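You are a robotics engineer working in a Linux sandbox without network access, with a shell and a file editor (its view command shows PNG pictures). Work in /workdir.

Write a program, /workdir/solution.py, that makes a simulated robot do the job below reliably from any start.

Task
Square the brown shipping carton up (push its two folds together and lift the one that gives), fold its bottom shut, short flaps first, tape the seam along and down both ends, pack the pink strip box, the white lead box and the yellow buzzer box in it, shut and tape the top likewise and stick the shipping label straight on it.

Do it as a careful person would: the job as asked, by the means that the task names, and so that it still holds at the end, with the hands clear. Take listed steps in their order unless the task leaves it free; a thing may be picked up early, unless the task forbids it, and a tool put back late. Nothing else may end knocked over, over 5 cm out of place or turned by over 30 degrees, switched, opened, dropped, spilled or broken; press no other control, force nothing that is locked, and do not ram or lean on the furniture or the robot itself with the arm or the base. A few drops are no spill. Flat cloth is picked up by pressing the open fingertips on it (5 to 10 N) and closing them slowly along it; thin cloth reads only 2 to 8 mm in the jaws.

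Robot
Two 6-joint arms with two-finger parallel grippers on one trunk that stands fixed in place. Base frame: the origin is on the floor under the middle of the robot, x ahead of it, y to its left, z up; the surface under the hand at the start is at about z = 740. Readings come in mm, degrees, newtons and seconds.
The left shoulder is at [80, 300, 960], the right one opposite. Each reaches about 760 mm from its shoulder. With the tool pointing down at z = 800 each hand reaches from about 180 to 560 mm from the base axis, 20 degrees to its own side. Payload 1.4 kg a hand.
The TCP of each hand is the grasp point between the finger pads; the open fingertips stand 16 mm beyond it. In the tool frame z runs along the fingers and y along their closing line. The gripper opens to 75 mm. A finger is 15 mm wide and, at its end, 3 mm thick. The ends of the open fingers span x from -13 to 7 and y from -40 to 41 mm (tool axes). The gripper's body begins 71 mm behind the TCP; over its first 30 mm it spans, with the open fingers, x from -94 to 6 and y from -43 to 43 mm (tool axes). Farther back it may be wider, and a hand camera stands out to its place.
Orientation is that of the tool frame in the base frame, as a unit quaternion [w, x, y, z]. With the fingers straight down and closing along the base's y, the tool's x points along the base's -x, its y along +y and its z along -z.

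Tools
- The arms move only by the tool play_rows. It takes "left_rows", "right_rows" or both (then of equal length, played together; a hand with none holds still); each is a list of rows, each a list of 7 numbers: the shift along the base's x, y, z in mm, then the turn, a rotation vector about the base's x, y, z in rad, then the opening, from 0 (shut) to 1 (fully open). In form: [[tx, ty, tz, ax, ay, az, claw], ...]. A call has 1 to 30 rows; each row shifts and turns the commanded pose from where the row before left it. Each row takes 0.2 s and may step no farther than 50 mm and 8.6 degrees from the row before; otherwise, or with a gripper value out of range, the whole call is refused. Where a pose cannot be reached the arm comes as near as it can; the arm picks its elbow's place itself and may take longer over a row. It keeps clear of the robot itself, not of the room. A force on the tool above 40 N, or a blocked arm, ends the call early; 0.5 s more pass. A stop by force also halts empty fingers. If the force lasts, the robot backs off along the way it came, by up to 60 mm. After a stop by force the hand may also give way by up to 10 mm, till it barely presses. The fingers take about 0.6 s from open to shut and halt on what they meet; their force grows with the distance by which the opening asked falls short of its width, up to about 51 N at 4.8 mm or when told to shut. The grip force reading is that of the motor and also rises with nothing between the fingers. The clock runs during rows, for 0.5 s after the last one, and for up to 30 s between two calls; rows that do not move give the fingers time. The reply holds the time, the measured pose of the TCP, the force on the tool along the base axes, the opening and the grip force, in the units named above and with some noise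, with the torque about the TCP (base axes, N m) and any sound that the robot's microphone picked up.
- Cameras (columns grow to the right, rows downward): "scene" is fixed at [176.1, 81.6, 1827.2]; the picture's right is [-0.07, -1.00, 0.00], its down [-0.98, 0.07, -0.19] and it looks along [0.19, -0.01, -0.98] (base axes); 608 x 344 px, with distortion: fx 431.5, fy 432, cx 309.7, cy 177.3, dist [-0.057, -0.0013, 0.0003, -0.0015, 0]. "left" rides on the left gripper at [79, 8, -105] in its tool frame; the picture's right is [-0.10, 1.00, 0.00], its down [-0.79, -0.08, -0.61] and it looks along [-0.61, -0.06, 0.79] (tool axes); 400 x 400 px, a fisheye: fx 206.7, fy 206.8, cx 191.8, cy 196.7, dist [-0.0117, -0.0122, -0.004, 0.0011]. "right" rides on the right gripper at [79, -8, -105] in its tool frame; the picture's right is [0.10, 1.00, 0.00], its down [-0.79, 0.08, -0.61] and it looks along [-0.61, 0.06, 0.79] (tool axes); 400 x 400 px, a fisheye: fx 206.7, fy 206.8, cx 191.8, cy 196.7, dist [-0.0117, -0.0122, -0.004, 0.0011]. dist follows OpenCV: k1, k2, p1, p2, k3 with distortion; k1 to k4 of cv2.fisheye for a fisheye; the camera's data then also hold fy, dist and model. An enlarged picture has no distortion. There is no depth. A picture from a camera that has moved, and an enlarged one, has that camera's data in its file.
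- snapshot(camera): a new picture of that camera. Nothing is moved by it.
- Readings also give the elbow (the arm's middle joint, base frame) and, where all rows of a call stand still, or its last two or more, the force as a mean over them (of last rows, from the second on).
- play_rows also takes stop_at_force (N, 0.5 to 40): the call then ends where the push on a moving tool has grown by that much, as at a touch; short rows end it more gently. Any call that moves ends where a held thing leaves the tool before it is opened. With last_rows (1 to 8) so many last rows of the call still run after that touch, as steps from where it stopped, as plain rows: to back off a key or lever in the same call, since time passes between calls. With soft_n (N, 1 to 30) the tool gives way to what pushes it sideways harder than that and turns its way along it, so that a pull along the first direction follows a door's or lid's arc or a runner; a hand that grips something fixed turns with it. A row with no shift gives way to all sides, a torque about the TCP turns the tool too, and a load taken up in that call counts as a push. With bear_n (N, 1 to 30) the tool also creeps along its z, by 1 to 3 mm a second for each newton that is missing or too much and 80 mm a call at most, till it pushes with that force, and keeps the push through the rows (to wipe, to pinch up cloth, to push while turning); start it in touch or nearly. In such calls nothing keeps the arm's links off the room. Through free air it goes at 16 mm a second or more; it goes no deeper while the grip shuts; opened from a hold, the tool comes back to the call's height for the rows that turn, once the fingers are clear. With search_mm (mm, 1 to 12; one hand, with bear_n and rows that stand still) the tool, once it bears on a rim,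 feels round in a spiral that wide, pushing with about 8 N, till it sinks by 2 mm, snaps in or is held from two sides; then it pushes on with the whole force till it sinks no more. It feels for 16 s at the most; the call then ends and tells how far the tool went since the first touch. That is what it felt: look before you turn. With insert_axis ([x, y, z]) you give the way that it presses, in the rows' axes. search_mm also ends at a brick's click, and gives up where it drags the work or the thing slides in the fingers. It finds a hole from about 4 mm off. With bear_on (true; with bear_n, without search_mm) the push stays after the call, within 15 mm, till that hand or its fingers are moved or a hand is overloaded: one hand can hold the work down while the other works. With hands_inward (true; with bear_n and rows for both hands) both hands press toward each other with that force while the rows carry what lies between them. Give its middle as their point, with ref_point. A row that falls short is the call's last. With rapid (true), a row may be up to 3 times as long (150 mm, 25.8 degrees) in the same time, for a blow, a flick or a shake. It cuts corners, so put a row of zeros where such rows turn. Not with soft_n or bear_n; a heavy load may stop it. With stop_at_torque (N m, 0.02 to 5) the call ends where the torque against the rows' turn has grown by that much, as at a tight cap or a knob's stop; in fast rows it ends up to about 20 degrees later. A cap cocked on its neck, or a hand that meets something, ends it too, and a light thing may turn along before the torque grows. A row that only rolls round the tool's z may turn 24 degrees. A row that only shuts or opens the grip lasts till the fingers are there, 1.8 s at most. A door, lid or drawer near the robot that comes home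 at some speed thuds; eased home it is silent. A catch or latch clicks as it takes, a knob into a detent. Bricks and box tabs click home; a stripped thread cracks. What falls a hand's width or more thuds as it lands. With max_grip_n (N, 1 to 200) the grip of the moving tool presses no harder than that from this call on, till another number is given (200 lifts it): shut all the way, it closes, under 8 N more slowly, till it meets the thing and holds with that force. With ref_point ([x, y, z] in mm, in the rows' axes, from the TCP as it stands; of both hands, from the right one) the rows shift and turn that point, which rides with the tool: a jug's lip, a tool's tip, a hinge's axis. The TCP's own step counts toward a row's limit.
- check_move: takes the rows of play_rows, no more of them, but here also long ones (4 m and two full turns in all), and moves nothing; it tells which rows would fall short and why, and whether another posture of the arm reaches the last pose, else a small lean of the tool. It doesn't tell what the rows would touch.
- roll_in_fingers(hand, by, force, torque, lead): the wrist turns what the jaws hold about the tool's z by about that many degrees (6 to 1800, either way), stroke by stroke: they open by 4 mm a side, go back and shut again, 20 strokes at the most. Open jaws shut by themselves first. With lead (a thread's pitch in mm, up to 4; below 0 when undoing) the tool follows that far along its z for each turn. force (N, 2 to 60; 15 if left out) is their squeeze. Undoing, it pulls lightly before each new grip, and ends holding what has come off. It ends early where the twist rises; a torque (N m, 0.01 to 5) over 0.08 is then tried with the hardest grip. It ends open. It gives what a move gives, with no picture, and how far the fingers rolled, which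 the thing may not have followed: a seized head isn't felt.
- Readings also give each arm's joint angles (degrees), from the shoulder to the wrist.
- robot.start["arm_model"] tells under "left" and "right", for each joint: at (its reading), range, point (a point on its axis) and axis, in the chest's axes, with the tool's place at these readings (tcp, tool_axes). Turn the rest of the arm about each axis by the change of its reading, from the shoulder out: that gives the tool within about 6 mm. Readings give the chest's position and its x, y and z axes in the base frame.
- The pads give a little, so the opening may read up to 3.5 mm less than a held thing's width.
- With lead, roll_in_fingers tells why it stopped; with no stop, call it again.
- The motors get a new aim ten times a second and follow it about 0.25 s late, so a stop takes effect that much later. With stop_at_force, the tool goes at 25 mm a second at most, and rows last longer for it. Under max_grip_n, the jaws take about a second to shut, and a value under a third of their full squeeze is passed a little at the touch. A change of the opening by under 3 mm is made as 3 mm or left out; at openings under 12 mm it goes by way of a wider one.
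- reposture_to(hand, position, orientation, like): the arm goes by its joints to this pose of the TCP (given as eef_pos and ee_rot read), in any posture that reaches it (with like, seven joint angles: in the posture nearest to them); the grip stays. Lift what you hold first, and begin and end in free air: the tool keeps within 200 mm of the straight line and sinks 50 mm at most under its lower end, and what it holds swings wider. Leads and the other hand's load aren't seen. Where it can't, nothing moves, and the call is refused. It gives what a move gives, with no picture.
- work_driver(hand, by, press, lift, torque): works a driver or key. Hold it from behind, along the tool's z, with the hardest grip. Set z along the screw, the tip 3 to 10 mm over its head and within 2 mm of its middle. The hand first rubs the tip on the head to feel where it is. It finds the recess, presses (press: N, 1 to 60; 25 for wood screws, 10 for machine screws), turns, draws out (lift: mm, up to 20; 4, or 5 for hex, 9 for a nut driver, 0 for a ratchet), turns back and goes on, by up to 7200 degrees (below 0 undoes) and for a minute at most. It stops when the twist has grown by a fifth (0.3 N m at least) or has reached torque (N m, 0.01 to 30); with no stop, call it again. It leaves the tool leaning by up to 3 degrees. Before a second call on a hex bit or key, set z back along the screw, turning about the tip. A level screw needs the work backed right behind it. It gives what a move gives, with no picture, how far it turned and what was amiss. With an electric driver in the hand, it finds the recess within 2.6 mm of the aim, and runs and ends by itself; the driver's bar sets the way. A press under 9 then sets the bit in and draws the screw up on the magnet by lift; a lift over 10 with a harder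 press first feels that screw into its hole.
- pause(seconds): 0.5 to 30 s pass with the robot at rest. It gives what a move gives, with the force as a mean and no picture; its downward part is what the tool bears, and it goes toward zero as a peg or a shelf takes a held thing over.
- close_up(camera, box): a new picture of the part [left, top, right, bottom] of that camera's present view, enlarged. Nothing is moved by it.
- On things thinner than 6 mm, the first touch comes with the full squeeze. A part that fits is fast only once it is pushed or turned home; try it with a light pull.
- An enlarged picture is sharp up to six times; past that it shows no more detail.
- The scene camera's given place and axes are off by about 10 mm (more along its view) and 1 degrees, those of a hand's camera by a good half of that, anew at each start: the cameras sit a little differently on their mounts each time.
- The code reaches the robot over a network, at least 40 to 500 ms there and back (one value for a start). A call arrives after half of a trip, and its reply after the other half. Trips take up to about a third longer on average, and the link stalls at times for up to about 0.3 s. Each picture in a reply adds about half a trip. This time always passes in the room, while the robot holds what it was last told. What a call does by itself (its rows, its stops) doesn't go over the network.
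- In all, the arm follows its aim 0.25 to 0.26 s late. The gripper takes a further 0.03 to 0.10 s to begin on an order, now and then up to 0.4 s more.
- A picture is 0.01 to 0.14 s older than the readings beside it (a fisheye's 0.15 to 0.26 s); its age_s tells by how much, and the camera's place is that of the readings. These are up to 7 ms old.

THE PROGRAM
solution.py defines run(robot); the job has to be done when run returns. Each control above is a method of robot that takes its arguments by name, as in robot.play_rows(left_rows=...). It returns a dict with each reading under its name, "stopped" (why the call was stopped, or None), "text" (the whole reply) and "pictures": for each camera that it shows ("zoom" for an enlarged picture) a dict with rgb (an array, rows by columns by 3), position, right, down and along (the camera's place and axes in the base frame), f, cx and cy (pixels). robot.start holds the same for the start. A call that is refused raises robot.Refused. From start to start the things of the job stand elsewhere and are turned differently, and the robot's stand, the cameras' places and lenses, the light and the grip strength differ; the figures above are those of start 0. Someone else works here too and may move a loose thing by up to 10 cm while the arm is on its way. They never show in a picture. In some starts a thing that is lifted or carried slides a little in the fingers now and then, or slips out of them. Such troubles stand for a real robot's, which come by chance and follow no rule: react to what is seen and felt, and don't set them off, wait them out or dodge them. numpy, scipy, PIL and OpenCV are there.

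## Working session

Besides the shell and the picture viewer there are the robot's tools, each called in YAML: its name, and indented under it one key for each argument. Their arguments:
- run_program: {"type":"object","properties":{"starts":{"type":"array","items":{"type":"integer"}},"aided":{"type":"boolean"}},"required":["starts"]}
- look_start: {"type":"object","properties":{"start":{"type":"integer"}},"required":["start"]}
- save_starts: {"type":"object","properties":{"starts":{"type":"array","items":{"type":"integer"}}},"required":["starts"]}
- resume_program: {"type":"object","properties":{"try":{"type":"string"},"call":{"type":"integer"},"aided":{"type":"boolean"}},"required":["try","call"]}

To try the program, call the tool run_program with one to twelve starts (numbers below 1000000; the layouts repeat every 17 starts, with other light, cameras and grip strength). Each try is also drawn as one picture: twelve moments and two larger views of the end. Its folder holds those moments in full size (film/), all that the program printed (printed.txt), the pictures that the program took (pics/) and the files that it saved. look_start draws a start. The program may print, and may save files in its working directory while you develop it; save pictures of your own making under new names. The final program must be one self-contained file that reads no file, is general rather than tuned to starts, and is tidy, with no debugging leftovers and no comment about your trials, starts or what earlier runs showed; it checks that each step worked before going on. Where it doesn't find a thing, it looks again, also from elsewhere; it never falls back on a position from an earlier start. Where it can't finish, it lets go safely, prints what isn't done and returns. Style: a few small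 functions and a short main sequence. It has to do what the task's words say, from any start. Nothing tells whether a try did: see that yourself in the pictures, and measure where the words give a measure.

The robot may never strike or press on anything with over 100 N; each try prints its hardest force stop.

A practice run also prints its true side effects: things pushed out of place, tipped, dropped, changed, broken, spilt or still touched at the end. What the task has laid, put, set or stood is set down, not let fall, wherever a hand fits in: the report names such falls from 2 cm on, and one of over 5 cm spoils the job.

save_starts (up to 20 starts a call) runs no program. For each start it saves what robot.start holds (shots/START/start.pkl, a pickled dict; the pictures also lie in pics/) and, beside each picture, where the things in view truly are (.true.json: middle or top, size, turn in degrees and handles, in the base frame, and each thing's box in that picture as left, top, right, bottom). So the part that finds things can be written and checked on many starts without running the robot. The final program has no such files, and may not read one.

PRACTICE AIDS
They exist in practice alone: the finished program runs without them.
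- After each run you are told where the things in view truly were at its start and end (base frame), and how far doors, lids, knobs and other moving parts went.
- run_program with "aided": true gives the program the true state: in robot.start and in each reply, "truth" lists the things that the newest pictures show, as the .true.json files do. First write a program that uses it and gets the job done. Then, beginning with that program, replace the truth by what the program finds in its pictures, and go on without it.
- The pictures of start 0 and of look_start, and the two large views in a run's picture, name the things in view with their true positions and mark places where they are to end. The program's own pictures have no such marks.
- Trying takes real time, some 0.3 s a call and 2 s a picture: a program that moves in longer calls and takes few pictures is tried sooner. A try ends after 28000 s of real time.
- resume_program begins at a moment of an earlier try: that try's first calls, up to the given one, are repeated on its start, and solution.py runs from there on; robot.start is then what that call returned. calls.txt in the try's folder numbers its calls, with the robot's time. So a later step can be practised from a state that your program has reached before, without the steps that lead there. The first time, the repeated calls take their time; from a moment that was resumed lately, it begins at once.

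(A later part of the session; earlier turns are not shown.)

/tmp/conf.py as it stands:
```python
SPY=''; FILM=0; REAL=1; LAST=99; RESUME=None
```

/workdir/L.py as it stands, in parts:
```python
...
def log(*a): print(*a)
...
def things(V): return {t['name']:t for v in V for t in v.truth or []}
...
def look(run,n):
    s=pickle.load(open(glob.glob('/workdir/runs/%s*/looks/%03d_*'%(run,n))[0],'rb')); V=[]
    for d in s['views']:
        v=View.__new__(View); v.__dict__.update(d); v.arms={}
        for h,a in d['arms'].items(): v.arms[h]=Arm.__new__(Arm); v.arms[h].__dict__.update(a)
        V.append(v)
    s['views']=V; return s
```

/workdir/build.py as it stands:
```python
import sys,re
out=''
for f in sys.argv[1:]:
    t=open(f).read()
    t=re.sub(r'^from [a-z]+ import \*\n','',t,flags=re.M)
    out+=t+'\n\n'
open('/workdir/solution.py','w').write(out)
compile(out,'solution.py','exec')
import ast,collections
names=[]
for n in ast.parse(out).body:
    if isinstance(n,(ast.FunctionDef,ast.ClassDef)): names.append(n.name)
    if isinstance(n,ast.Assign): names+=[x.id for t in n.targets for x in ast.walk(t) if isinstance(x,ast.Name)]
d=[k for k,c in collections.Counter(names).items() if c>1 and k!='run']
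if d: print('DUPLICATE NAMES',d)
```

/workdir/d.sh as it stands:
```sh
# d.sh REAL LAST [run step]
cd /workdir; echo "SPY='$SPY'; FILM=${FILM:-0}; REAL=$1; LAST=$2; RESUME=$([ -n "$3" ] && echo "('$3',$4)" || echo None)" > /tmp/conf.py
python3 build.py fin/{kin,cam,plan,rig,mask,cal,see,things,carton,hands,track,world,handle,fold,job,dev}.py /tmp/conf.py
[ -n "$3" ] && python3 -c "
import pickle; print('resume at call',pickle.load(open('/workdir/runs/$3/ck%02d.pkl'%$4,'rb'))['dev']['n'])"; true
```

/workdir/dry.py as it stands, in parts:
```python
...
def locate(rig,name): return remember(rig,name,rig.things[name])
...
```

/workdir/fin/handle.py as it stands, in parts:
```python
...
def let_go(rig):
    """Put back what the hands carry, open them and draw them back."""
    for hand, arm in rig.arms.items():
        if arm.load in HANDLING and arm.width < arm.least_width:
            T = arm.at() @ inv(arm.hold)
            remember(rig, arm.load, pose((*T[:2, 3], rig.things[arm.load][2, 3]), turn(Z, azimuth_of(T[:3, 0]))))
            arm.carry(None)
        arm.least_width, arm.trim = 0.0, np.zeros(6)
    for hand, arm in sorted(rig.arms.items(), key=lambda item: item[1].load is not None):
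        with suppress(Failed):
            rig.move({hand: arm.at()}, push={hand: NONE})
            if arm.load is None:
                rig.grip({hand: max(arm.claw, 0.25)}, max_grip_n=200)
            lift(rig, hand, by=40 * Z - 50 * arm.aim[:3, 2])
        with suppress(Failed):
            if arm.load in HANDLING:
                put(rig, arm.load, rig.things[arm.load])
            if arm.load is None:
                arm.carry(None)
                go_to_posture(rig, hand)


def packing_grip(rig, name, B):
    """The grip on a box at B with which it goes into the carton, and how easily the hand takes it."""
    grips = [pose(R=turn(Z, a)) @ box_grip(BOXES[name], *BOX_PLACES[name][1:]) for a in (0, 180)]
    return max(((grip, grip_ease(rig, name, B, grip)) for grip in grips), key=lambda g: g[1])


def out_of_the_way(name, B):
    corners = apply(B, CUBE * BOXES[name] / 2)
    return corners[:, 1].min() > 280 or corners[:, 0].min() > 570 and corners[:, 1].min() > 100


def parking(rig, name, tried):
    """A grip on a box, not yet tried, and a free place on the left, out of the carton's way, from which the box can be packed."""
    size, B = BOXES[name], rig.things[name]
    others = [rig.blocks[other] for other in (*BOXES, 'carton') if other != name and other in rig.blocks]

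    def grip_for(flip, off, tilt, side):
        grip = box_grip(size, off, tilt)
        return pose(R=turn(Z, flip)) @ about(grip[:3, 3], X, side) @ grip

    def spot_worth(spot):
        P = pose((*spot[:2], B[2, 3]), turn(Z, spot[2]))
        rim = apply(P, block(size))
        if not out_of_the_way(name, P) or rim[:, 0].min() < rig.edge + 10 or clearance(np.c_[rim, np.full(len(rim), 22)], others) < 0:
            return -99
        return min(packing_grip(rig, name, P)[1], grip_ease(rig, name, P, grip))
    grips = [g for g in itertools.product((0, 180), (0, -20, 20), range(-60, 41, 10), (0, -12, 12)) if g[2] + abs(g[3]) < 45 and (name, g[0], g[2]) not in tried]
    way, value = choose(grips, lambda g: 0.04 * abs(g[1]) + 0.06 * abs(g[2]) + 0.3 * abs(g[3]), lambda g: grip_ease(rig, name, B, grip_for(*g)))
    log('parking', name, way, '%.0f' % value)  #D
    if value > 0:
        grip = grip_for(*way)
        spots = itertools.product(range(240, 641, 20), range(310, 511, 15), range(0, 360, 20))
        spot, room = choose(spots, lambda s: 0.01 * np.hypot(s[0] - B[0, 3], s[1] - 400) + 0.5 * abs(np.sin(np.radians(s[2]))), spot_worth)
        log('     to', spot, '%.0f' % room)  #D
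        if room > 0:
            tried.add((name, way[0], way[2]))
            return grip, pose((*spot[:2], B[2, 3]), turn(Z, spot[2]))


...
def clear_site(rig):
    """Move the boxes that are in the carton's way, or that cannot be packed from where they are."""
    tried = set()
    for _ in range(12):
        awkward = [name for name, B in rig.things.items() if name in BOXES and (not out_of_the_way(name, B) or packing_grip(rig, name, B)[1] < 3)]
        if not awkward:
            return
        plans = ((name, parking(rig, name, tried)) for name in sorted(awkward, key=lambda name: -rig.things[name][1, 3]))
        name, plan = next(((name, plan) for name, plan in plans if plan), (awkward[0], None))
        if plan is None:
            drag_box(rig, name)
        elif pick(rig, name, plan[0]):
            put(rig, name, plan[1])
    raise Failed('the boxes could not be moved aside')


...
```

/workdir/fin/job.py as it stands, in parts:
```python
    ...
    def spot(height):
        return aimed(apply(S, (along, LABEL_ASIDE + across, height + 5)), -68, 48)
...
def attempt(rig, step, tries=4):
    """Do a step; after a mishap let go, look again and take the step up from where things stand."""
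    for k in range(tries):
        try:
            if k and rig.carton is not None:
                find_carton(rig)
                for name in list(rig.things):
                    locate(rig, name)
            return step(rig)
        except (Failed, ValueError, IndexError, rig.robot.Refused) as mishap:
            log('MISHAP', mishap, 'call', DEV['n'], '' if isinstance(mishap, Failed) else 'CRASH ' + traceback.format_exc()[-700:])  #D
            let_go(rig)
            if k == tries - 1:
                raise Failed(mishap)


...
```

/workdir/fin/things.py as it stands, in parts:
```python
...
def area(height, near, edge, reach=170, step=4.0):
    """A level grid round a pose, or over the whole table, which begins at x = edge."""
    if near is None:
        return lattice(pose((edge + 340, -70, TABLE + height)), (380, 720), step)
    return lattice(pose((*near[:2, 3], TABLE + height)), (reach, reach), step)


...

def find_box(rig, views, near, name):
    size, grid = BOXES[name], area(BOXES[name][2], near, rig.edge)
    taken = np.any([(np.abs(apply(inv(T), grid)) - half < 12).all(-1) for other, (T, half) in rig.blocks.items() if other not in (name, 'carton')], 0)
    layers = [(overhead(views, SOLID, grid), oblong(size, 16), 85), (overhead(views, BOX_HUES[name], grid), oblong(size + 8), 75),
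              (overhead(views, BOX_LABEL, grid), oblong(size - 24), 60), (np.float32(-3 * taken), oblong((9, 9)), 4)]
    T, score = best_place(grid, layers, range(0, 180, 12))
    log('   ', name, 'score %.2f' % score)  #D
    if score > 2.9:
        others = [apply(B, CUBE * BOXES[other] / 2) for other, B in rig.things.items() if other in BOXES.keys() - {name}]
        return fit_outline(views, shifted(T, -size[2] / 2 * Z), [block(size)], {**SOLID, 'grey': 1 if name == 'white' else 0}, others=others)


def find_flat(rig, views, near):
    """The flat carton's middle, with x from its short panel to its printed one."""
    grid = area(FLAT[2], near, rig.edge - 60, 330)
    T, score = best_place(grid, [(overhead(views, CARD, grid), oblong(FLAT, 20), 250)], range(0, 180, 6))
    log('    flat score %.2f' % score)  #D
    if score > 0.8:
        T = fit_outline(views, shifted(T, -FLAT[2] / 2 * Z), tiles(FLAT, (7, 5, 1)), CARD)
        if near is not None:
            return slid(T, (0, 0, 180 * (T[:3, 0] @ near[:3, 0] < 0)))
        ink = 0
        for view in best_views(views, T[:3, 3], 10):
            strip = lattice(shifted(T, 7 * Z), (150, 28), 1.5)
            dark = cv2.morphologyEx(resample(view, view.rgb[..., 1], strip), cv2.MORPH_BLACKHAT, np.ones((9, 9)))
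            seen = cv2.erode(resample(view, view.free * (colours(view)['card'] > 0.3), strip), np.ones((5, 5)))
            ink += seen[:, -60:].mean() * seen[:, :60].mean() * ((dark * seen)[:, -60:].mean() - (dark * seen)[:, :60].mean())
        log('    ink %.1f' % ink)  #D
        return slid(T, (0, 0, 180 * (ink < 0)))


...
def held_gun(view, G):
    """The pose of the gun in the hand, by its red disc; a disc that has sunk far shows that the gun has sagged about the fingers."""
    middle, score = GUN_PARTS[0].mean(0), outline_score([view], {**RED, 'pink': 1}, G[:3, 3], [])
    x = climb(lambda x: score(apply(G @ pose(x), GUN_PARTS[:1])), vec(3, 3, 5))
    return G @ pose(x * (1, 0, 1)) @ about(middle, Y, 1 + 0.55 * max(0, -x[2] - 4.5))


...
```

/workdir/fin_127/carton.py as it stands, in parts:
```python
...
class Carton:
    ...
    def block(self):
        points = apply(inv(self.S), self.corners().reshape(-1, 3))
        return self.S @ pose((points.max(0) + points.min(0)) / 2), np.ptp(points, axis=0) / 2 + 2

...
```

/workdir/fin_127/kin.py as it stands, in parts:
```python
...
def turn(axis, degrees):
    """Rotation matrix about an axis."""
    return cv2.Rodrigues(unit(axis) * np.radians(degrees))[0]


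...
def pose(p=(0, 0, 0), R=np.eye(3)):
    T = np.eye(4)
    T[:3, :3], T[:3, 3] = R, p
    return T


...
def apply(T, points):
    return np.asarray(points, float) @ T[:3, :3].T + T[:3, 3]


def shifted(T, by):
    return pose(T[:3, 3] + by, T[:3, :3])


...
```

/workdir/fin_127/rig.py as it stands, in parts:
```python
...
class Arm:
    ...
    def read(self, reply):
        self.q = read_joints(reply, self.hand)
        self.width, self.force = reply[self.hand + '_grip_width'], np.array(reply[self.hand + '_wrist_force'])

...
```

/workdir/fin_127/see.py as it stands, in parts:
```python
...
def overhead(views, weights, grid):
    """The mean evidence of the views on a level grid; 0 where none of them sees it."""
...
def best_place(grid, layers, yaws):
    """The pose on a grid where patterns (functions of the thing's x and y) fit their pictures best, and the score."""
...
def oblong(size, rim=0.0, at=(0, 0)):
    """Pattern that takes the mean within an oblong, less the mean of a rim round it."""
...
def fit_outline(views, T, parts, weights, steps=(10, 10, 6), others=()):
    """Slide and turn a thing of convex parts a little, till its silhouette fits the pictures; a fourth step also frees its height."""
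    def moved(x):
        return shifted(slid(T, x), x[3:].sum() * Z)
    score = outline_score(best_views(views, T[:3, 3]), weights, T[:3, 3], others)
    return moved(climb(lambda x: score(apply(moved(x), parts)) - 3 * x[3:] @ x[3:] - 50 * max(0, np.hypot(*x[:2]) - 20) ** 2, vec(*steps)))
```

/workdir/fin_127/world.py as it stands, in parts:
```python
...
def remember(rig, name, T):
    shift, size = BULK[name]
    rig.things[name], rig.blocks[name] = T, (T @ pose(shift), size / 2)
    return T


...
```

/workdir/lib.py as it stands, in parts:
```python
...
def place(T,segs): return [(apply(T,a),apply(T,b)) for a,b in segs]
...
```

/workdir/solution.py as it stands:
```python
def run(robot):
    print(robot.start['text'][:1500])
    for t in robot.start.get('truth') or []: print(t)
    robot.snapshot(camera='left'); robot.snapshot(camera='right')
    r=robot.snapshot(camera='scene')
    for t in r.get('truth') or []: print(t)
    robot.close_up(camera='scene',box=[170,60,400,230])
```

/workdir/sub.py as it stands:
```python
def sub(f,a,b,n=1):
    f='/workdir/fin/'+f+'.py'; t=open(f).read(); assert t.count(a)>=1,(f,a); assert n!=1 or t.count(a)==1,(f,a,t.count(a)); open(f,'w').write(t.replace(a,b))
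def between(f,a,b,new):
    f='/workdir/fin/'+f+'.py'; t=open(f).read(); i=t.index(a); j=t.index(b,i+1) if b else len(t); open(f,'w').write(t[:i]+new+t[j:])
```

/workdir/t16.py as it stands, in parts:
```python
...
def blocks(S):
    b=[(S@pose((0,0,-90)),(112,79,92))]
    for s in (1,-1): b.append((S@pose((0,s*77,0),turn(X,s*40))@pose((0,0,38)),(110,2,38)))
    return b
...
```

View /workdir/pics/m.png

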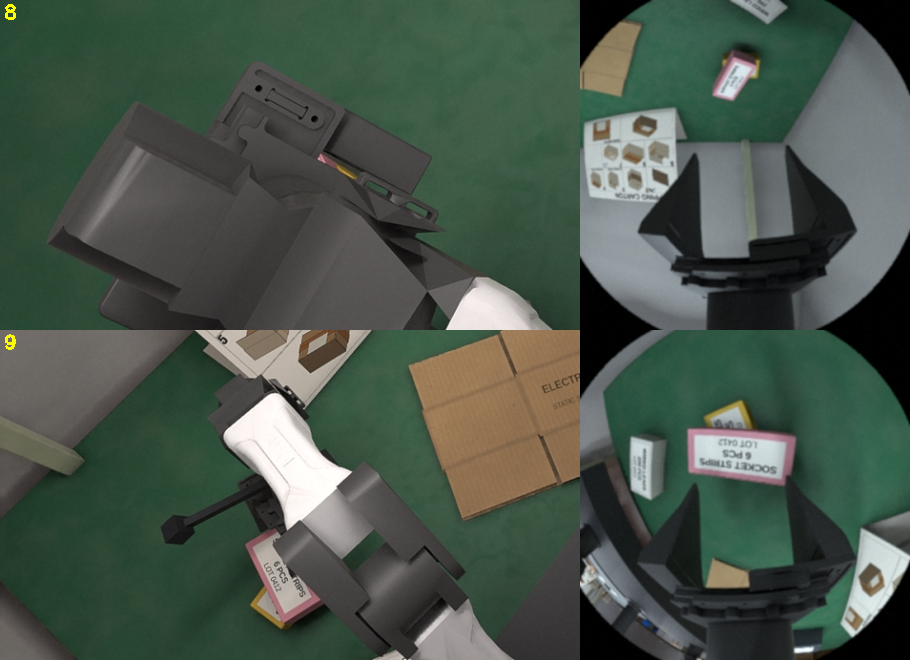

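```bash
cd /workdir && sleep 45; cat /tmp/dall.txt | tail -25; python3 - <<'E'
from sub import *
between('things','def find_box(','def find_flat','''def find_box(rig, views, near, name):
    """A box that lies on the table, or on another box."""
    size, others = BOXES[name], {other: B for other, B in rig.things.items() if other in BOXES.keys() - {name}}

    def within(grid, names):
        return np.any([(np.abs(apply(inv(T), grid)) - half < 12).all(-1) for other, (T, half) in rig.blocks.items() if other in names], 0)

    def search(grid, barred):
        layers = [(overhead(views, SOLID, grid), oblong(size, 16), 85), (overhead(views, BOX_HUES[name], grid), oblong(size + 8), 75),
                  (overhead(views, BOX_LABEL, grid), oblong(size - 24), 60), (np.float32(-3 * barred), oblong((9, 9)), 4)]
        return best_place(grid, layers, range(0, 180, 12))
    grid = area(size[2], near, rig.edge)
    found = [search(grid, within(grid, rig.blocks.keys() - {name, 'carton'}))]
    for other in others.keys() & rig.blocks.keys():
        grid = area(BOXES[other][2] + size[2], others[other], rig.edge, 130)
        found.append(search(grid, 0.15 + ~within(grid - size[2] * Z, [other])))
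    T, score = max(found, key=lambda place: place[1])
    log('   ', name, 'score', *['%.2f' % f[1] for f in found])  #D
    if score > 2.9:
        return fit_outline(views, shifted(T, -size[2] / 2 * Z), [block(size)], {**SOLID, 'grey': 1 if name == 'white' else 0},
                           others=[apply(B, CUBE * BOXES[other] / 2) for other, B in others.items() if B[2, 3] > T[2, 3] - 35])


''')
sub('handle',"P = pose((*spot[:2], B[2, 3]), turn(Z, spot[2]))\n","P = place(spot)\n")
sub('handle',"return grip, pose((*spot[:2], B[2, 3]), turn(Z, spot[2]))","return grip, place(spot)")
sub('handle',"    def spot_worth(spot):","    def place(spot):\n        return pose((*spot[:2], TABLE + size[2] / 2), turn(Z, spot[2]))\n\n    def spot_worth(spot):")
sub('handle',"""        awkward = [name for name, B in rig.things.items() if name in BOXES and (not out_of_the_way(name, B) or packing_grip(rig, name, B)[1] < 3)]
""","""        boxes = {name: B for name, B in rig.things.items() if name in BOXES}
        awkward = [name for name, B in boxes.items() if B[2, 3] > TABLE + 40]
        awkward = awkward or [name for name, B in boxes.items() if not out_of_the_way(name, B) or packing_grip(rig, name, B)[1] < 3]
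""")
sub('handle',"Move the boxes that are in the carton's way, or that cannot be packed from where they are.","Move the boxes that lie on another one, are in the carton's way, or cannot be packed from where they are.")
sub('job',"""                    locate(rig, name)
            return step""","""                    with suppress(Failed):
                        locate(rig, name)
            return step""")
E
cat > /tmp/b5.py <<'E'
import os,sys,glob
os.environ['MODS']='kin cam plan rig mask cal see things carton hands track world handle fold job'; exec(open('/workdir/L.py').read())
np.set_printoptions(precision=1,suppress=True,linewidth=200)
def rig_for(s,skip):
    r=types.SimpleNamespace(edge=145,things={},blocks={})
    for k,t in things(s['views']).items():
        if 'box' in k and k.split()[0]!=skip: remember(r,k.split()[0],s['G']@pose(t['centre'],turn(Z,t['yaw'])))
    remember(r,'label',pose((2000,0,0)))
    return r
def test(run,n,name=None):
    s=look(run,n); name=name or s['thing']; t=[t for k,t in things(s['views']).items() if k.startswith(name)]
    if not t: return
    c=apply(s['G'],t[0]['centre']); near=s['near'] if s.get('thing')==name else pose(c+(10,10,0))
    t0=time.process_time(); T=find_box(rig_for(s,name),s['views'],near,name)
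    print('      ',run,n,name,None if T is None else T[:3,3]-c,'cpu %.1f'%(time.process_time()-t0))
for n in (8,9,10): test('127_start83',n,'pink')
for d in sorted(glob.glob('runs/127_start*'))[:12]:
    for f in sorted(glob.glob(d+'/looks/*')):
        if re.search('white|pink|yellow',f) and not ('83' in d and int(os.path.basename(f)[:3])>5): test(d[5:],int(os.path.basename(f)[:3]))
E
python3 /tmp/b5.py | paste - - | cut -c1-130 | awk '{print}' | head -150
```

```text
0: [tape_s] site (0, 0, 0) worth 10; [tape_s] shy 0; [tape_s] turning grip 25 10; [tape_s] turning grip 25 10; [turn_o] shy 0; [tape_s] site (-20, -60, -8) worth 8; [tape_s] shy 0; [tape_s] turning grip 25 10; [put_gu] turning grip 25 10; [stick_] shy 1;
1: [tape_s] site (0, 0, 0) worth 10; [tape_s] shy 0; [tape_s] turning grip 25 10; [tape_s] turning grip 25 10; [turn_o] shy 0; [tape_s] site (20, 60, 12) worth 10; [tape_s] shy 0; [tape_s] turning grip 25 10; [put_gu] turning grip 25 10; [stick_] shy 0;
2: [erect] parking yellow (180, -20, -50, 0) 1; [tape_s] site (30, 0, 4) worth 10; [tape_s] shy 0; [tape_s] turning grip 50 10; [tape_s] turning grip 25 10; [turn_o] shy 0; [tape_s] site (50, 40, 12) worth 10; [tape_s] shy 0; [tape_s] turning grip 25 10; [put_gu] turning grip 50 10; [stick_] shy 0;
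3: [tape_s] site (40, 0, 4) worth 10; [tape_s] shy 0; [tape_s] turning grip 25 10; [tape_s] turning grip 25 10; [turn_o] shy 0; [tape_s] site (30, 0, 0) worth 9; [tape_s] shy 0; [tape_s] turning grip 25 10; [put_gu] turning grip 25 10; [stick_] shy 0;
4: [tape_s] site (0, 0, 0) worth 10; [tape_s] shy 0; [tape_s] turning grip 25 10; [tape_s] turning grip 25 10; [turn_o] shy 0; [tape_s] site (10, 20, 4) worth 10; [tape_s] shy 0; [tape_s] turning grip 25 10; [put_gu] turning grip 25 10; [stick_] shy 0;
5: [tape_s] site (0, 0, 0) worth 10; [tape_s] shy 0; [tape_s] turning grip 30 10; [tape_s] turning grip 30 10; [turn_o] shy 0; [tape_s] site (0, 0, 0) worth 10; [tape_s] shy 0; [tape_s] turning grip 30 10; [put_gu] turning grip 30 10; [stick_] shy 0;
6: [tape_s] site (0, 0, 0) worth 10; [tape_s] shy 0; [tape_s] turning grip 25 10; [tape_s] turning grip 25 10; [turn_o] shy 0; [tape_s] site (10, 20, 4) worth 10; [tape_s] shy 0; [tape_s] turning grip 25 10; [put_gu] turning grip 25 10; [stick_] shy 0;
7: [erect] parking yellow (0, 0, -50, 12) 1; [tape_s] site (0, 0, 0) worth 10; [tape_s] shy 0; [tape_s] turning grip 25 10; [tape_s] turning grip 25 10; [turn_o] shy 0; [tape_s] site (20, 0, 12) worth 10; [tape_s] shy 0; [tape_s] turning grip 25 10; [put_gu] turning grip 25 10; [stick_] shy 0;
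8: [erect] parking yellow (180, 0, -30, 12) 6; [tape_s] site (0, 0, 0) worth 10; [tape_s] shy 0; [tape_s] turning grip 25 10; [tape_s] turning grip 25 10; [turn_o] shy 0; [tape_s] site (0, 0, 0) worth 10; [tape_s] shy 0; [tape_s] turning grip 25 10; [put_gu] turning grip 25 10; [stick_] shy 0;
9: [tape_s] site (-30, -60, -8) worth 7; [tape_s] shy 0; [tape_s] turning grip 25 10; [turn_o] shy 0; [tape_s] site (-30, 0, -4) worth -3; [tape_s] shy 1; [tape_s] turning grip 25 10; [stick_] shy 0.5;
10: [tape_s] site (0, 0, 0) worth 10; [tape_s] shy 0; [tape_s] turning grip 25 10; [tape_s] turning grip 25 10; [turn_o] shy 0; [tape_s] site (0, 0, 0) worth 10; [tape_s] shy 0; [tape_s] turning grip 25 10; [put_gu] turning grip 25 10; [stick_] shy 0;
11: [tape_s] site (0, 0, 0) worth 10; [tape_s] shy 0; [tape_s] turning grip 25 10; [tape_s] turning grip 25 10; [turn_o] shy 0; [tape_s] site (10, 20, 4) worth 10; [tape_s] shy 0; [tape_s] turning grip 25 10; [put_gu] turning grip 25 10; [stick_] shy 0;
12: [tape_s] site (0, 0, 0) worth 10; [tape_s] shy 0; [tape_s] turning grip 25 10; [tape_s] turning grip 25 10; [turn_o] shy 0; [tape_s] site (10, 20, 4) worth 10; [tape_s] shy 0; [tape_s] turning grip 25 10; [put_gu] turning grip 25 10; [stick_] shy 0;
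13: [tape_s] site (0, 0, 0) worth 10; [tape_s] shy 0; [tape_s] turning grip 25 10; [tape_s] turning grip 25 10; [turn_o] shy 0; [tape_s] site (0, -20, 0) worth 10; [tape_s] shy 0; [tape_s] turning grip 25 10; [put_gu] turning grip 25 10; [stick_] label grip (0, 46) 4.752894452272699; [stick_] shy 0;
14: [tape_s] site (0, 0, 0) worth 10; [tape_s] shy 0; [tape_s] turning grip 25 10; [tape_s] turning grip 25 10; [turn_o] shy 0; [tape_s] site (10, 0, 4) worth 10; [tape_s] shy 0; [tape_s] turning grip 25 10; [put_gu] turning grip 25 10; [stick_] shy 0;
15: [erect] site (-70, -20, 0) worth 0; [tape_s] site (0, 0, 0) worth 10; [tape_s] shy 0; [tape_s] turning grip -5 10; [tape_s] turning grip 25 10; [turn_o] shy 0; [tape_s] site (10, 20, 4) worth 6; [tape_s] shy 0; [tape_s] turning grip 25 10; [put_gu] turning grip -5 10; [stick_] shy 0;
16: [tape_s] site (0, 0, 0) worth 10; [tape_s] shy 0; [tape_s] turning grip 25 10; [tape_s] turning grip 25 10; [turn_o] shy 0; [tape_s] site (-10, -20, -4) worth 10; [tape_s] shy 0; [tape_s] turning grip 25 10; [put_gu] turning grip 25 10; [stick_] shy 0;
    pink score 3.36 3.79 1.32	       127_start83 8 pink [-3.3  1.8  0. ] cpu 0.2
    pink score 2.20 3.81 1.71	       127_start83 9 pink [-1.9 -1.3  0. ] cpu 0.2
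    pink score 2.94 3.44 1.59	       127_start83 10 pink [-3.3 -8.2  0. ] cpu 0.9
    yellow score 4.54 1.19 1.88	       127_start69 2 yellow [ 1.4 -0.4  0. ] cpu 0.2
    yellow score 4.55 0.85 2.28	       127_start69 3 yellow [0.1 2.1 0. ] cpu 0.2
    pink score 4.68 0.30 1.38	       127_start69 4 pink [-0.2  0.4  0. ] cpu 0.2
    pink score 4.63 0.25 1.64	       127_start69 5 pink [1.7 0.8 0. ] cpu 0.2
    white score 3.98 1.08 0.24	       127_start69 45 white [0.3 1.  0. ] cpu 0.2
    yellow score 4.45 0.13 0.06	       127_start69 49 yellow [0.8 0.2 0. ] cpu 0.2
    pink score 4.61 -0.42 -0.40	       127_start69 53 pink [2.1 0.6 0. ] cpu 0.2
    white score 3.76 -0.25 -0.10	       127_start70 2 white [ 1.7 -1.7  0. ] cpu 0.2
    white score 3.86 0.02 -0.29	       127_start70 3 white [ 3.2 -0.6  0. ] cpu 0.2
    pink score 4.68 1.15 -0.04	       127_start70 4 pink [ 2.3 -1.7  0. ] cpu 0.2
    pink score 4.81 0.47 0.51	       127_start70 5 pink [1.5 0.6 0. ] cpu 0.2
    yellow score 3.54 -0.45 -0.22	       127_start70 6 yellow [ 1.7 -0.2  0. ] cpu 0.2
    yellow score 3.89 1.74 2.08	       127_start70 7 yellow [ 3.6 -0.7  0. ] cpu 0.2
    white score 4.11 0.62 1.14	       127_start70 49 white [ 0.3 -1.4  0. ] cpu 0.2
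    yellow score 4.52 1.41 1.86	       127_start70 53 yellow [1.3 0.9 0. ] cpu 0.2
    pink score 4.77 -0.45 -0.45	       127_start70 57 pink [ 2.3 -2.1  0. ] cpu 0.2
    yellow score 4.18 0.84 -0.24	       127_start71 2 yellow [1.6 0.4 0. ] cpu 0.2
    yellow score 4.23 0.99 1.88	       127_start71 3 yellow [ 0.9 -2.1  0. ] cpu 0.2
    pink score 4.72 0.62 2.29	       127_start71 4 pink [ 0.2 -1.2  0. ] cpu 0.2
    pink score 4.76 -0.16 2.07	       127_start71 5 pink [0.4 0.1 0. ] cpu 0.2
    white score 4.07 1.17 0.44	       127_start71 49 white [ 1.6 -2.1  0. ] cpu 0.2
    yellow score 4.44 0.26 -0.07	       127_start71 53 yellow [ 1.4 -1.7  0. ] cpu 0.2
    pink score 4.79 -0.45 -0.28	       127_start71 57 pink [ 1.5 -1.   0. ] cpu 0.2
    white score 3.87 1.74 -0.04	       127_start72 2 white [ 0.5 -2.7  0. ] cpu 0.2
    white score 3.99 0.56 -0.33	       127_start72 3 white [ 0.5 -1.1  0. ] cpu 0.2
    pink score 4.67 1.34 2.06	       127_start72 4 pink [ 1.2 -1.9  0. ] cpu 0.2
    pink score 4.77 0.75 1.23	       127_start72 5 pink [ 1.6 -1.3  0. ] cpu 0.2
    yellow score 4.64 -0.45 -0.39	       127_start72 6 yellow [ 2.9 -1.3  0. ] cpu 0.2
    yellow score 4.61 1.07 1.31	       127_start72 7 yellow [1.7 0.1 0. ] cpu 0.2
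    yellow score 4.59 1.43 1.89	       127_start72 45 yellow [-0.6 -1.1  0. ] cpu 0.2
    pink score 4.77 0.82 1.90	       127_start72 46 pink [ 1.1 -2.8  0. ] cpu 0.2
    white score 3.64 1.63 0.74	       127_start72 47 white [-1.8 -3.   0. ] cpu 0.2
    white score 3.89 1.16 0.50	       127_start72 66 white [ 0.3 -2.8  0. ] cpu 0.2
    yellow score 4.39 0.89 0.60	       127_start72 70 yellow [ 1.4 -1.   0. ] cpu 0.2
    pink score 4.70 -0.45 -0.45	       127_start72 74 pink [ 2.5 -2.3  0. ] cpu 0.2
    white score 3.94 0.79 0.92	       127_start73 2 white [ 1.1 -3.3  0. ] cpu 0.2
    white score 3.83 -0.38 -0.45	       127_start73 3 white [1.1 0.4 0. ] cpu 0.2
    yellow score 4.18 0.14 -0.41	       127_start73 4 yellow [-0.3  1.6  0. ] cpu 0.2
    yellow score 4.27 -0.37 0.60	       127_start73 5 yellow [ 0.9 -1.3  0. ] cpu 0.2
    pink score 4.73 1.00 1.40	       127_start73 6 pink [1.6 1.1 0. ] cpu 0.2
    pink score 4.79 0.02 0.66	       127_start73 7 pink [ 1.9 -0.1  0. ] cpu 0.2
    white score 3.89 0.84 -0.22	       127_start73 49 white [ 0.4 -1.8  0. ] cpu 0.2
    yellow score 4.52 0.20 -0.20	       127_start73 53 yellow [-0.1  2.3  0. ] cpu 0.2
    pink score 4.78 -0.45 -0.26	       127_start73 57 pink [ 2.2 -0.1  0. ] cpu 0.2
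    pink score 4.76 -0.45 1.59	       127_start75 2 pink [ 0.6 -0.1  0. ] cpu 0.2
    pink score 4.78 -0.01 0.63	       127_start75 3 pink [1.  1.1 0. ] cpu 0.2
    white score 3.99 -0.32 0.20	       127_start75 4 white [1.5 0.2 0. ] cpu 0.2
    white score 3.89 0.70 0.40	       127_start75 5 white [1.1 2.1 0. ] cpu 0.2
    yellow score 3.29 -0.42 -0.45	       127_start75 6 yellow [-1.4 -3.3  0. ] cpu 0.2
    yellow score 4.08 0.56 -0.15	       127_start75 7 yellow [ 1.1 -0.3  0. ] cpu 0.2
    yellow score 4.00 0.57 2.44	       127_start75 33 yellow [ 0.2 -2.4  0. ] cpu 0.2
    pink score 4.28 -0.13 1.95	       127_start75 34 pink [ 1.2 -0.7  0. ] cpu 0.2
    white score 3.56 0.51 -0.08	       127_start75 35 white [2.2 1.6 0. ] cpu 0.2
    white score 3.95 0.45 -0.31	       127_start75 62 white [0.7 2.5 0. ] cpu 0.2
    yellow score 3.85 0.63 -0.18	       127_start75 66 yellow [-0.1 -0.6  0. ] cpu 0.2
    yellow score 4.34 0.71 -0.16	       127_start75 67 yellow [-0.  -0.8  0. ] cpu 0.2
    yellow score 4.25 0.59 -0.45	       127_start75 68 yellow [ 0.1 -0.2  0. ] cpu 0.2
    yellow score 4.33 0.61 -0.45	       127_start75 69 yellow [ 0.4 -2.4  0. ] cpu 0.2
    pink score 4.79 -0.43 -0.42	       127_start75 73 pink [1.4 0.2 0. ] cpu 0.2
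    white score 4.09 0.46 0.01	       127_start77 2 white [ 1.  -0.9  0. ] cpu 0.2
    white score 3.85 0.34 -0.18	       127_start77 3 white [-0.  -1.5  0. ] cpu 0.2
    pink score 4.55 -0.25 1.24	       127_start77 4 pink [ 2.4 -0.5  0. ] cpu 0.2
    pink score 4.63 -0.11 -0.31	       127_start77 5 pink [ 1.9 -0.7  0. ] cpu 0.2
    yellow score 4.56 1.19 1.95	       127_start77 9 yellow [ 0.7 -1.8  0. ] cpu 0.2
    pink score 4.43 -0.09 1.25	       127_start77 10 pink [ 0.3 -0.5  0. ] cpu 0.2
    white score 3.59 1.03 0.39	       127_start77 11 white [ 0.6 -0.9  0. ] cpu 0.2
    pink score 4.57 -0.19 -0.21	       127_start77 12 pink [ 1.8 -0.5  0. ] cpu 0.2
    pink score 4.74 0.34 1.60	       127_start77 13 pink [-1.3 -1.4  0. ] cpu 0.2
    white score 4.04 0.42 -0.36	       127_start77 51 white [-0.6 -2.5  0. ] cpu 0.2
    yellow score 4.27 1.63 -0.14	       127_start77 55 yellow [-0.4 -1.5  0. ] cpu 0.2
    pink score 4.76 -0.45 -0.45	       127_start77 59 pink [-0.3 -1.6  0. ] cpu 0.2
    white score 4.02 0.64 1.70	       127_start80 2 white [ 0.5 -5.1  0. ] cpu 0.2
    white score 3.86 1.01 0.65	       127_start80 3 white [ 0.7 -4.6  0. ] cpu 0.2
    pink score 4.92 -0.45 1.50	       127_start80 4 pink [ 2.2 -2.3  0. ] cpu 0.2
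    pink score 4.83 -0.45 1.40	       127_start80 5 pink [ 1.2 -2.5  0. ] cpu 0.2
    yellow score 4.13 -0.45 -0.43	       127_start80 6 yellow [-0.1  2.   0. ] cpu 0.2
    yellow score 4.50 -0.45 -0.18	       127_start80 7 yellow [-1.8 -5.1  0. ] cpu 0.2
    yellow score 4.33 1.29 2.43	       127_start80 30 yellow [-2.4 -5.3  0. ] cpu 0.2
    pink score 4.71 -0.14 2.15	       127_start80 31 pink [ 0.4 -2.7  0. ] cpu 0.2
    white score 3.74 1.46 0.13	       127_start80 32 white [-0.7 -4.3  0. ] cpu 0.2
    white score 3.97 0.38 -0.30	       127_start80 58 white [ 0.2 -2.3  0. ] cpu 0.2
    yellow score 4.51 -0.45 -0.31	       127_start80 62 yellow [-1.5 -4.5  0. ] cpu 0.2
    pink score 4.88 -0.45 -0.25	       127_start80 66 pink [ 1.4 -3.1  0. ] cpu 0.2
    white score 3.97 -0.36 -0.45	       127_start81 2 white [0.4 0.2 0. ] cpu 0.2
    white score 4.04 0.70 -0.23	       127_start81 3 white [0.7 2.4 0. ] cpu 0.2
    pink score 4.79 0.15 1.50	       127_start81 4 pink [0.9 1.3 0. ] cpu 0.2
    pink score 4.76 1.00 1.73	       127_start81 5 pink [ 0.7 -0.7  0. ] cpu 0.2
    yellow score 4.72 -0.15 -0.45	       127_start81 6 yellow [0.1 1.6 0. ] cpu 0.2
    yellow score 4.68 0.96 -0.00	       127_start81 7 yellow [ 1.  -1.7  0. ] cpu 0.2
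    white score 3.89 0.49 -0.41	       127_start81 47 white [0.2 2.4 0. ] cpu 0.2
    yellow score 4.44 1.10 -0.40	       127_start81 51 yellow [0.8 0.1 0. ] cpu 0.2
    pink score 5.04 -0.45 -0.45	       127_start81 55 pink [-0.1  1.9  0. ] cpu 0.2
    white score 3.93 -0.04 1.13	       127_start82 2 white [ 1.  -0.2  0. ] cpu 0.2
    yellow score 4.68 -0.45 2.44	       127_start82 6 yellow [-0.9 -1.   0. ] cpu 0.2
    pink score 4.77 -0.25 -0.29	       127_start82 7 pink [-1.6 -0.6  0. ] cpu 0.2
    white score 3.76 1.32 0.88	       127_start82 8 white [ 0.4 -1.   0. ] cpu 0.2
    white score 3.92 0.06 1.11	       127_start82 9 white [ 1.2 -1.3  0. ] cpu 0.2
    white score 3.87 0.92 -0.11	       127_start82 10 white [ 0.9 -1.8  0. ] cpu 0.2
    yellow score 4.66 -0.42 -0.37	       127_start82 11 yellow [-0.2 -0.   0. ] cpu 0.2
    yellow score 4.56 0.71 2.17	       127_start82 12 yellow [1.3 1.5 0. ] cpu 0.2
    pink score 4.19 -0.45 -0.45	       127_start82 13 pink [-0.   0.8  0. ] cpu 0.2
    pink score 3.73 -0.10 1.49	       127_start82 14 pink [ 1.1 -1.4  0. ] cpu 0.2
    white score 4.05 -0.10 0.07	       127_start82 55 white [ 0.7 -1.9  0. ] cpu 0.2
    yellow score 4.40 0.02 1.70	       127_start82 59 yellow [2.5 0.6 0. ] cpu 0.2
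    pink score 4.59 -0.45 -0.14	       127_start82 63 pink [ 1.9 -2.1  0. ] cpu 0.2
    white score 4.12 1.24 -0.16	       127_start83 2 white [0.7 1.3 0. ] cpu 0.2
    white score 4.11 1.19 0.06	       127_start83 3 white [0.2 0.9 0. ] cpu 0.2
    pink score 4.75 -0.33 -0.17	       127_start83 4 pink [ 1.4 -1.1  0. ] cpu 0.2
    white score 3.97 1.64 0.02	       127_start84 2 white [-0.7 -2.4  0. ] cpu 0.2
    white score 3.92 -0.18 1.90	       127_start84 3 white [ 0.6 -2.7  0. ] cpu 0.2
    yellow score 4.77 -0.13 1.34	       127_start84 4 yellow [1.  0.5 0. ] cpu 0.2
    yellow score 4.61 -0.45 1.91	       127_start84 5 yellow [ 1.3 -2.1  0. ] cpu 0.2
    pink score 4.68 -0.33 0.82	       127_start84 6 pink [ 0.1 -0.5  0. ] cpu 0.2
    pink score 4.81 -0.15 1.23	       127_start84 7 pink [-0.7 -1.1  0. ] cpu 0.2
    yellow score 3.97 1.37 2.61	       127_start84 41 yellow [-0.4 -1.1  0. ] cpu 0.2
    pink score 4.62 -0.12 2.10	       127_start84 42 pink [ 0.5 -0.7  0. ] cpu 0.2
    white score 3.57 1.34 0.16	       127_start84 43 white [ 1.2 -1.5  0. ] cpu 0.2
    white score 3.97 0.23 0.13	       127_start84 60 white [-0.5 -1.3  0. ] cpu 0.2
    yellow score 4.44 -0.13 -0.16	       127_start84 64 yellow [-0.7 -1.1  0. ] cpu 0.2
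    pink score 4.77 -0.45 -0.45	       127_start84 68 pink [ 0.7 -2.2  0. ] cpu 0.2
```

```bash
cd /workdir && cat > /tmp/g5.py <<'E'
import os,sys,glob
os.environ['MODS']='kin cam plan rig mask cal see things carton hands track world handle fold job'; exec(open('/workdir/L.py').read())
np.set_printoptions(precision=1,suppress=True,linewidth=200)
E=[]
for d in sorted(glob.glob('runs/12[5-7]_start*')):
    for i,f in enumerate(sorted(glob.glob(d+'/looks/*gun_held*'))):
        s=look(d[5:],int(os.path.basename(f)[:3])); v=s['views'][0]; arm=v.arms['right']; G=arm.at()@inv(arm.hold); arm.held=[]
        t=[t for vv in s['views'] for t in vv.truth if t['name']=='red tape gun']
        if not t: continue
        t=t[0]; c=apply(inv(G)@s['G'],t['centre']); h=apply(inv(G)@s['G'],t['handles'][0]); dr=np.arctan2(h[2]-c[2],c[0]-h[0])
        H=inv(G)@held_gun(v,G); r=apply(H,ROLLER)-ROLLER
        E.append((i%3,c[2]-141.5*np.tan(dr),r[2],r[0],c[0],*gap(H,np.eye(4))))
E=np.array(E)
for k in range(3): e=E[E[:,0]==k]; print(k,len(e),'true mean/sd',e[:,1].mean().round(1),e[:,1].std().round(1),'resid',(e[:,1]-e[:,2]).mean().round(1),(e[:,1]-e[:,2]).std().round(1),np.abs(e[:,1]-e[:,2]).max().round(1),'x',e[:,3].mean().round(1),(e[:,4]-e[:,3]).mean().round(1),'gap',e[:,5:].max(0))
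E
python3 /tmp/g5.py; bash d.sh 1 99; python3 -m pyflakes solution.py 2>/dev/null | head
```

```text
0 53 true mean/sd -7.0 8.1 resid -0.1 1.9 5.4 x -0.5 -1.5 gap [12.2  8.3]
1 53 true mean/sd -5.7 7.9 resid 1.5 2.2 7.3 x -0.6 -0.0 gap [12.6  8.7]
2 53 true mean/sd -5.0 8.6 resid 1.0 3.5 9.4 x -0.2 -0.9 gap [12.7  8.8]
```

run_program:
  starts: [86,89,97,100,94,99,85,91,93,95,96,87]
  aided: true

```text
start 86: the program ran to its end; ended at 1446 s after 1069 calls; force stops 0; side effects: none; picture: runs/129_start86/film.png
truly, at the start (base frame, mm): brown shipping carton middle [414.0, 28.0, 742.0], turned -85.0 degrees; pink strip box middle [407.0, 228.0, 758.0], turned -69.0 degrees; brown shipping carton inside top [370.0, 24.0, 818.0], turned -85.0 degrees; white lead box middle [398.0, 392.0, 759.0], turned -108.0 degrees; yellow buzzer box middle [522.0, 283.0, 757.0], turned -89.0 degrees; shipping label middle [536.0, -283.0, 815.0], turned -85.0 degrees; brown shipping carton back bottom flap middle [338.0, -129.0, 751.0], turned to 0.0 degrees (shut 90.0, open 0.0); brown shipping carton back wall middle [426.0, -122.0, 751.0], turned to 178.0 degrees (shut 90.0, open 0.0); brown shipping carton front bottom flap middle [326.0, 21.0, 742.0], turned to 0.0 degrees (shut 90.0, open 0.0); brown shipping carton left bottom flap middle [327.0, 56.0, 748.0], turned to 0.0 degrees (shut 90.0, open 0.0); brown shipping carton left wall middle [412.0, 63.0, 748.0], turned to 2.0 degrees (shut 90.0, open 0.0); brown shipping carton back top flap middle [515.0, -115.0, 751.0], turned to 0.0 degrees (shut 90.0, open 0.0); brown shipping carton front top flap middle [503.0, 35.0, 742.0], turned to 0.0 degrees (shut 90.0, open 0.0); brown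 shipping carton left top flap middle [496.0, 69.0, 748.0], turned to 0.0 degrees (shut 90.0, open 0.0); label feeder middle [562.0, -281.0, 777.0], turned -85.0 degrees
truly, at the end (base frame, mm): brown shipping carton middle [484.0, 26.0, 792.0], turned -85.0 degrees; shipping label middle [379.0, 18.0, 845.0], turned 5.0 degrees; brown shipping carton left top flap middle [403.0, 89.0, 839.0], turned to 89.8 degrees (shut 90.0, open 0.0); brown shipping carton left wall middle [398.0, 127.0, 792.0], turned to 87.4 degrees (shut 90.0, open 0.0); brown shipping carton right top flap middle [413.0, -58.0, 839.0], turned to 89.8 degrees (shut 90.0, open 0.0); brown shipping carton right wall middle [418.0, -96.0, 792.0], turned to 87.4 degrees (shut 90.0, open 0.0); label feeder middle [562.0, -281.0, 777.0], turned -85.0 degrees; red tape gun middle [533.0, -467.0, 769.0], turned 0.0 degrees; brown shipping carton back top flap middle [370.0, 9.0, 843.0], turned to 90.1 degrees (shut 90.0, open 0.0); brown shipping carton front top flap middle [446.0, 22.0, 843.0], turned to 90.1 degrees (shut 90.0, open 0.0); brown shipping carton back wall middle [332.0, 6.0, 792.0], turned to 92.6 degrees (shut 90.0, open 0.0)
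truly, parts that move: brown shipping carton back bottom flap turns from 90 (shut) to 0 (open) degrees: 0 at the start, -7.1 to 90.3 on the way, 90 at the end; brown shipping carton back wall turns from 90 (shut) to 0 (open) degrees: 178 at the start, 61 to 178 on the way, 92.6 at the end; brown shipping carton front bottom flap turns from 90 (shut) to 0 (open) degrees: 0 at the start, -1.5 to 90.4 on the way, 90 at the end; brown shipping carton left bottom flap turns from 90 (shut) to 0 (open) degrees: 0 at the start, 0 to 121.3 on the way, 89.7 at the end; brown shipping carton left wall turns from 90 (shut) to 0 (open) degrees: 2 at the start, 2 to 119 on the way, 87.4 at the end; brown shipping carton back top flap turns from 90 (shut) to 0 (open) degrees: 0 at the start, -1.5 to 90.3 on the way, 90.1 at the end; brown shipping carton front top flap turns from 90 (shut) to 0 (open) degrees: 0 at the start, -7.5 to 90.3 on the way, 90.1 at the end; brown shipping carton left top flap turns from 90 (shut) to 0 (open) degrees: 0 at the start, -1.4 to 125.3 on the way, 89.8 at the end

start 89: the program ran to its end; ended at 2069 s after 1220 calls; force stops 0; side effects: none; picture: runs/129_start89/film.png
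truly, at the start (base frame, mm): pink strip box middle [332.0, 260.0, 758.0], turned -99.0 degrees; brown shipping carton inside top [307.0, -36.0, 818.0], turned -93.0 degrees; white lead box middle [472.0, 308.0, 759.0], turned -8.0 degrees; yellow buzzer box middle [512.0, 147.0, 757.0], turned 146.0 degrees; shipping label middle [500.0, -328.0, 815.0], turned -99.0 degrees; brown shipping carton front bottom flap middle [263.0, -34.0, 742.0], turned to 0.0 degrees (shut 90.0, open 0.0); brown shipping carton left bottom flap middle [269.0, 1.0, 748.0], turned to 0.0 degrees (shut 90.0, open 0.0); brown shipping carton left wall middle [354.0, -4.0, 748.0], turned to 2.0 degrees (shut 90.0, open 0.0); brown shipping carton back bottom flap middle [254.0, -184.0, 751.0], turned to 0.0 degrees (shut 90.0, open 0.0); brown shipping carton back wall middle [343.0, -189.0, 751.0], turned to 178.0 degrees (shut 90.0, open 0.0); brown shipping carton right bottom flap middle [256.0, -219.0, 744.0], turned to -0.0 degrees (shut 90.0, open 0.0); brown shipping carton right wall middle [341.0, -224.0, 744.0], turned to 2.0 degrees (shut 90.0, open 0.0); brown shipping carton left top flap middle [438.0, -9.0, 748.0], turned to 0.0 degrees (shut 90.0, open 0.0); brown shipping carton front top flap middle [440.0, -44.0, 742.0], turned to 0.0 degrees (shut 90.0, open 0.0); brown shipping carton back top flap middle [432.0, -194.0, 751.0], turned to 0.0 degrees (shut 90.0, open 0.0); brown shipping carton right top flap middle [426.0, -229.0, 744.0], turned to -0.0 degrees (shut 90.0, open 0.0)
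truly, at the end (base frame, mm): brown shipping carton middle [479.0, 31.0, 792.0], turned -84.0 degrees; shipping label middle [373.0, 17.0, 845.0], turned 5.0 degrees; label feeder middle [525.0, -332.0, 777.0], turned -99.0 degrees; brown shipping carton left top flap middle [396.0, 92.0, 839.0], turned to 89.7 degrees (shut 90.0, open 0.0); brown shipping carton left wall middle [391.0, 130.0, 792.0], turned to 87.5 degrees (shut 90.0, open 0.0); brown shipping carton right top flap middle [410.0, -54.0, 839.0], turned to 89.7 degrees (shut 90.0, open 0.0); brown shipping carton right wall middle [416.0, -92.0, 792.0], turned to 87.5 degrees (shut 90.0, open 0.0); red tape gun middle [545.0, -467.0, 769.0], turned 4.0 degrees; brown shipping carton back top flap middle [365.0, 11.0, 843.0], turned to 90.1 degrees (shut 90.0, open 0.0); brown shipping carton front top flap middle [441.0, 26.0, 843.0], turned to 90.1 degrees (shut 90.0, open 0.0); brown shipping carton back wall middle [327.0, 7.0, 792.0], turned to 92.5 degrees (shut 90.0, open 0.0)
truly, parts that move: brown shipping carton front bottom flap turns from 90 (shut) to 0 (open) degrees: 0 at the start, -1.4 to 90.3 on the way, 90 at the end; brown shipping carton left bottom flap turns from 90 (shut) to 0 (open) degrees: 0 at the start, 0 to 123.2 on the way, 89.7 at the end; brown shipping carton left wall turns from 90 (shut) to 0 (open) degrees: 2 at the start, 2 to 118.7 on the way, 87.5 at the end; brown shipping carton back bottom flap turns from 90 (shut) to 0 (open) degrees: 0 at the start, -7.3 to 90.3 on the way, 90 at the end; brown shipping carton back wall turns from 90 (shut) to 0 (open) degrees: 178 at the start, 61.3 to 178 on the way, 92.5 at the end; brown shipping carton right bottom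 flap turns from 90 (shut) to 0 (open) degrees: -0 at the start, -0 to 126 on the way, 89.7 at the end; brown shipping carton right wall turns from 90 (shut) to 0 (open) degrees: 2 at the start, 2 to 118.7 on the way, 87.5 at the end; brown shipping carton left top flap turns from 90 (shut) to 0 (open) degrees: 0 at the start, -3.9 to 126.3 on the way, 89.7 at the end

start 97: the program ran to its end; ended at 1786 s after 1135 calls; force stops 0; side effects: none; picture: runs/129_start97/film.png
truly, at the start (base frame, mm): pink strip box middle [338.0, 217.0, 758.0], turned 178.0 degrees; brown shipping carton inside top [368.0, 3.0, 818.0], turned -93.0 degrees; white lead box middle [453.0, 308.0, 759.0], turned 11.0 degrees; yellow buzzer box middle [617.0, 152.0, 757.0], turned -45.0 degrees; shipping label middle [605.0, -335.0, 815.0], turned -83.0 degrees; brown shipping carton back bottom flap middle [315.0, -144.0, 751.0], turned to 0.0 degrees (shut 90.0, open 0.0); brown shipping carton back wall middle [403.0, -149.0, 751.0], turned to 178.0 degrees (shut 90.0, open 0.0); brown shipping carton front bottom flap middle [323.0, 5.0, 742.0], turned to 0.0 degrees (shut 90.0, open 0.0); brown shipping carton left bottom flap middle [329.0, 40.0, 748.0], turned to 0.0 degrees (shut 90.0, open 0.0); brown shipping carton left wall middle [414.0, 35.0, 748.0], turned to 2.0 degrees (shut 90.0, open 0.0); brown shipping carton back top flap middle [492.0, -155.0, 751.0], turned to 0.0 degrees (shut 90.0, open 0.0); brown shipping carton front top flap middle [501.0, -5.0, 742.0], turned to 0.0 degrees (shut 90.0, open 0.0); brown shipping carton left top flap middle [499.0, 30.0, 748.0], turned to 0.0 degrees (shut 90.0, open 0.0); label feeder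 middle [631.0, -332.0, 777.0], turned -83.0 degrees
truly, at the end (base frame, mm): brown shipping carton middle [492.0, 24.0, 792.0], turned -84.0 degrees; shipping label middle [381.0, 10.0, 845.0], turned 6.0 degrees; brown shipping carton left top flap middle [410.0, 86.0, 839.0], turned to 89.7 degrees (shut 90.0, open 0.0); brown shipping carton left wall middle [404.0, 124.0, 792.0], turned to 87.4 degrees (shut 90.0, open 0.0); red tape gun middle [477.0, -504.0, 769.0], turned -2.0 degrees; brown shipping carton right top flap middle [423.0, -61.0, 839.0], turned to 89.7 degrees (shut 90.0, open 0.0); brown shipping carton right wall middle [428.0, -99.0, 792.0], turned to 87.4 degrees (shut 90.0, open 0.0); brown shipping carton back top flap middle [378.0, 5.0, 843.0], turned to 90.0 degrees (shut 90.0, open 0.0); brown shipping carton front top flap middle [454.0, 20.0, 843.0], turned to 90.0 degrees (shut 90.0, open 0.0); label feeder middle [631.0, -332.0, 777.0], turned -83.0 degrees; brown shipping carton back wall middle [340.0, 1.0, 792.0], turned to 92.6 degrees (shut 90.0, open 0.0)
truly, parts that move: brown shipping carton back bottom flap turns from 90 (shut) to 0 (open) degrees: 0 at the start, -2.5 to 90.3 on the way, 90 at the end; brown shipping carton back wall turns from 90 (shut) to 0 (open) degrees: 178 at the start, 60.4 to 178 on the way, 92.6 at the end; brown shipping carton front bottom flap turns from 90 (shut) to 0 (open) degrees: 0 at the start, -3.1 to 90.3 on the way, 90 at the end; brown shipping carton left bottom flap turns from 90 (shut) to 0 (open) degrees: 0 at the start, 0 to 119.5 on the way, 89.7 at the end; brown shipping carton left wall turns from 90 (shut) to 0 (open) degrees: 2 at the start, 2 to 119.6 on the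 way, 87.4 at the end; brown shipping carton back top flap turns from 90 (shut) to 0 (open) degrees: 0 at the start, -2.3 to 90.3 on the way, 90 at the end; brown shipping carton front top flap turns from 90 (shut) to 0 (open) degrees: 0 at the start, -7.4 to 90.3 on the way, 90 at the end; brown shipping carton left top flap turns from 90 (shut) to 0 (open) degrees: 0 at the start, -1.3 to 123 on the way, 89.7 at the end

start 100: the program ran to its end; ended at 684 s after 718 calls; force stops 0; side effects: none; picture: runs/129_start100/film.png
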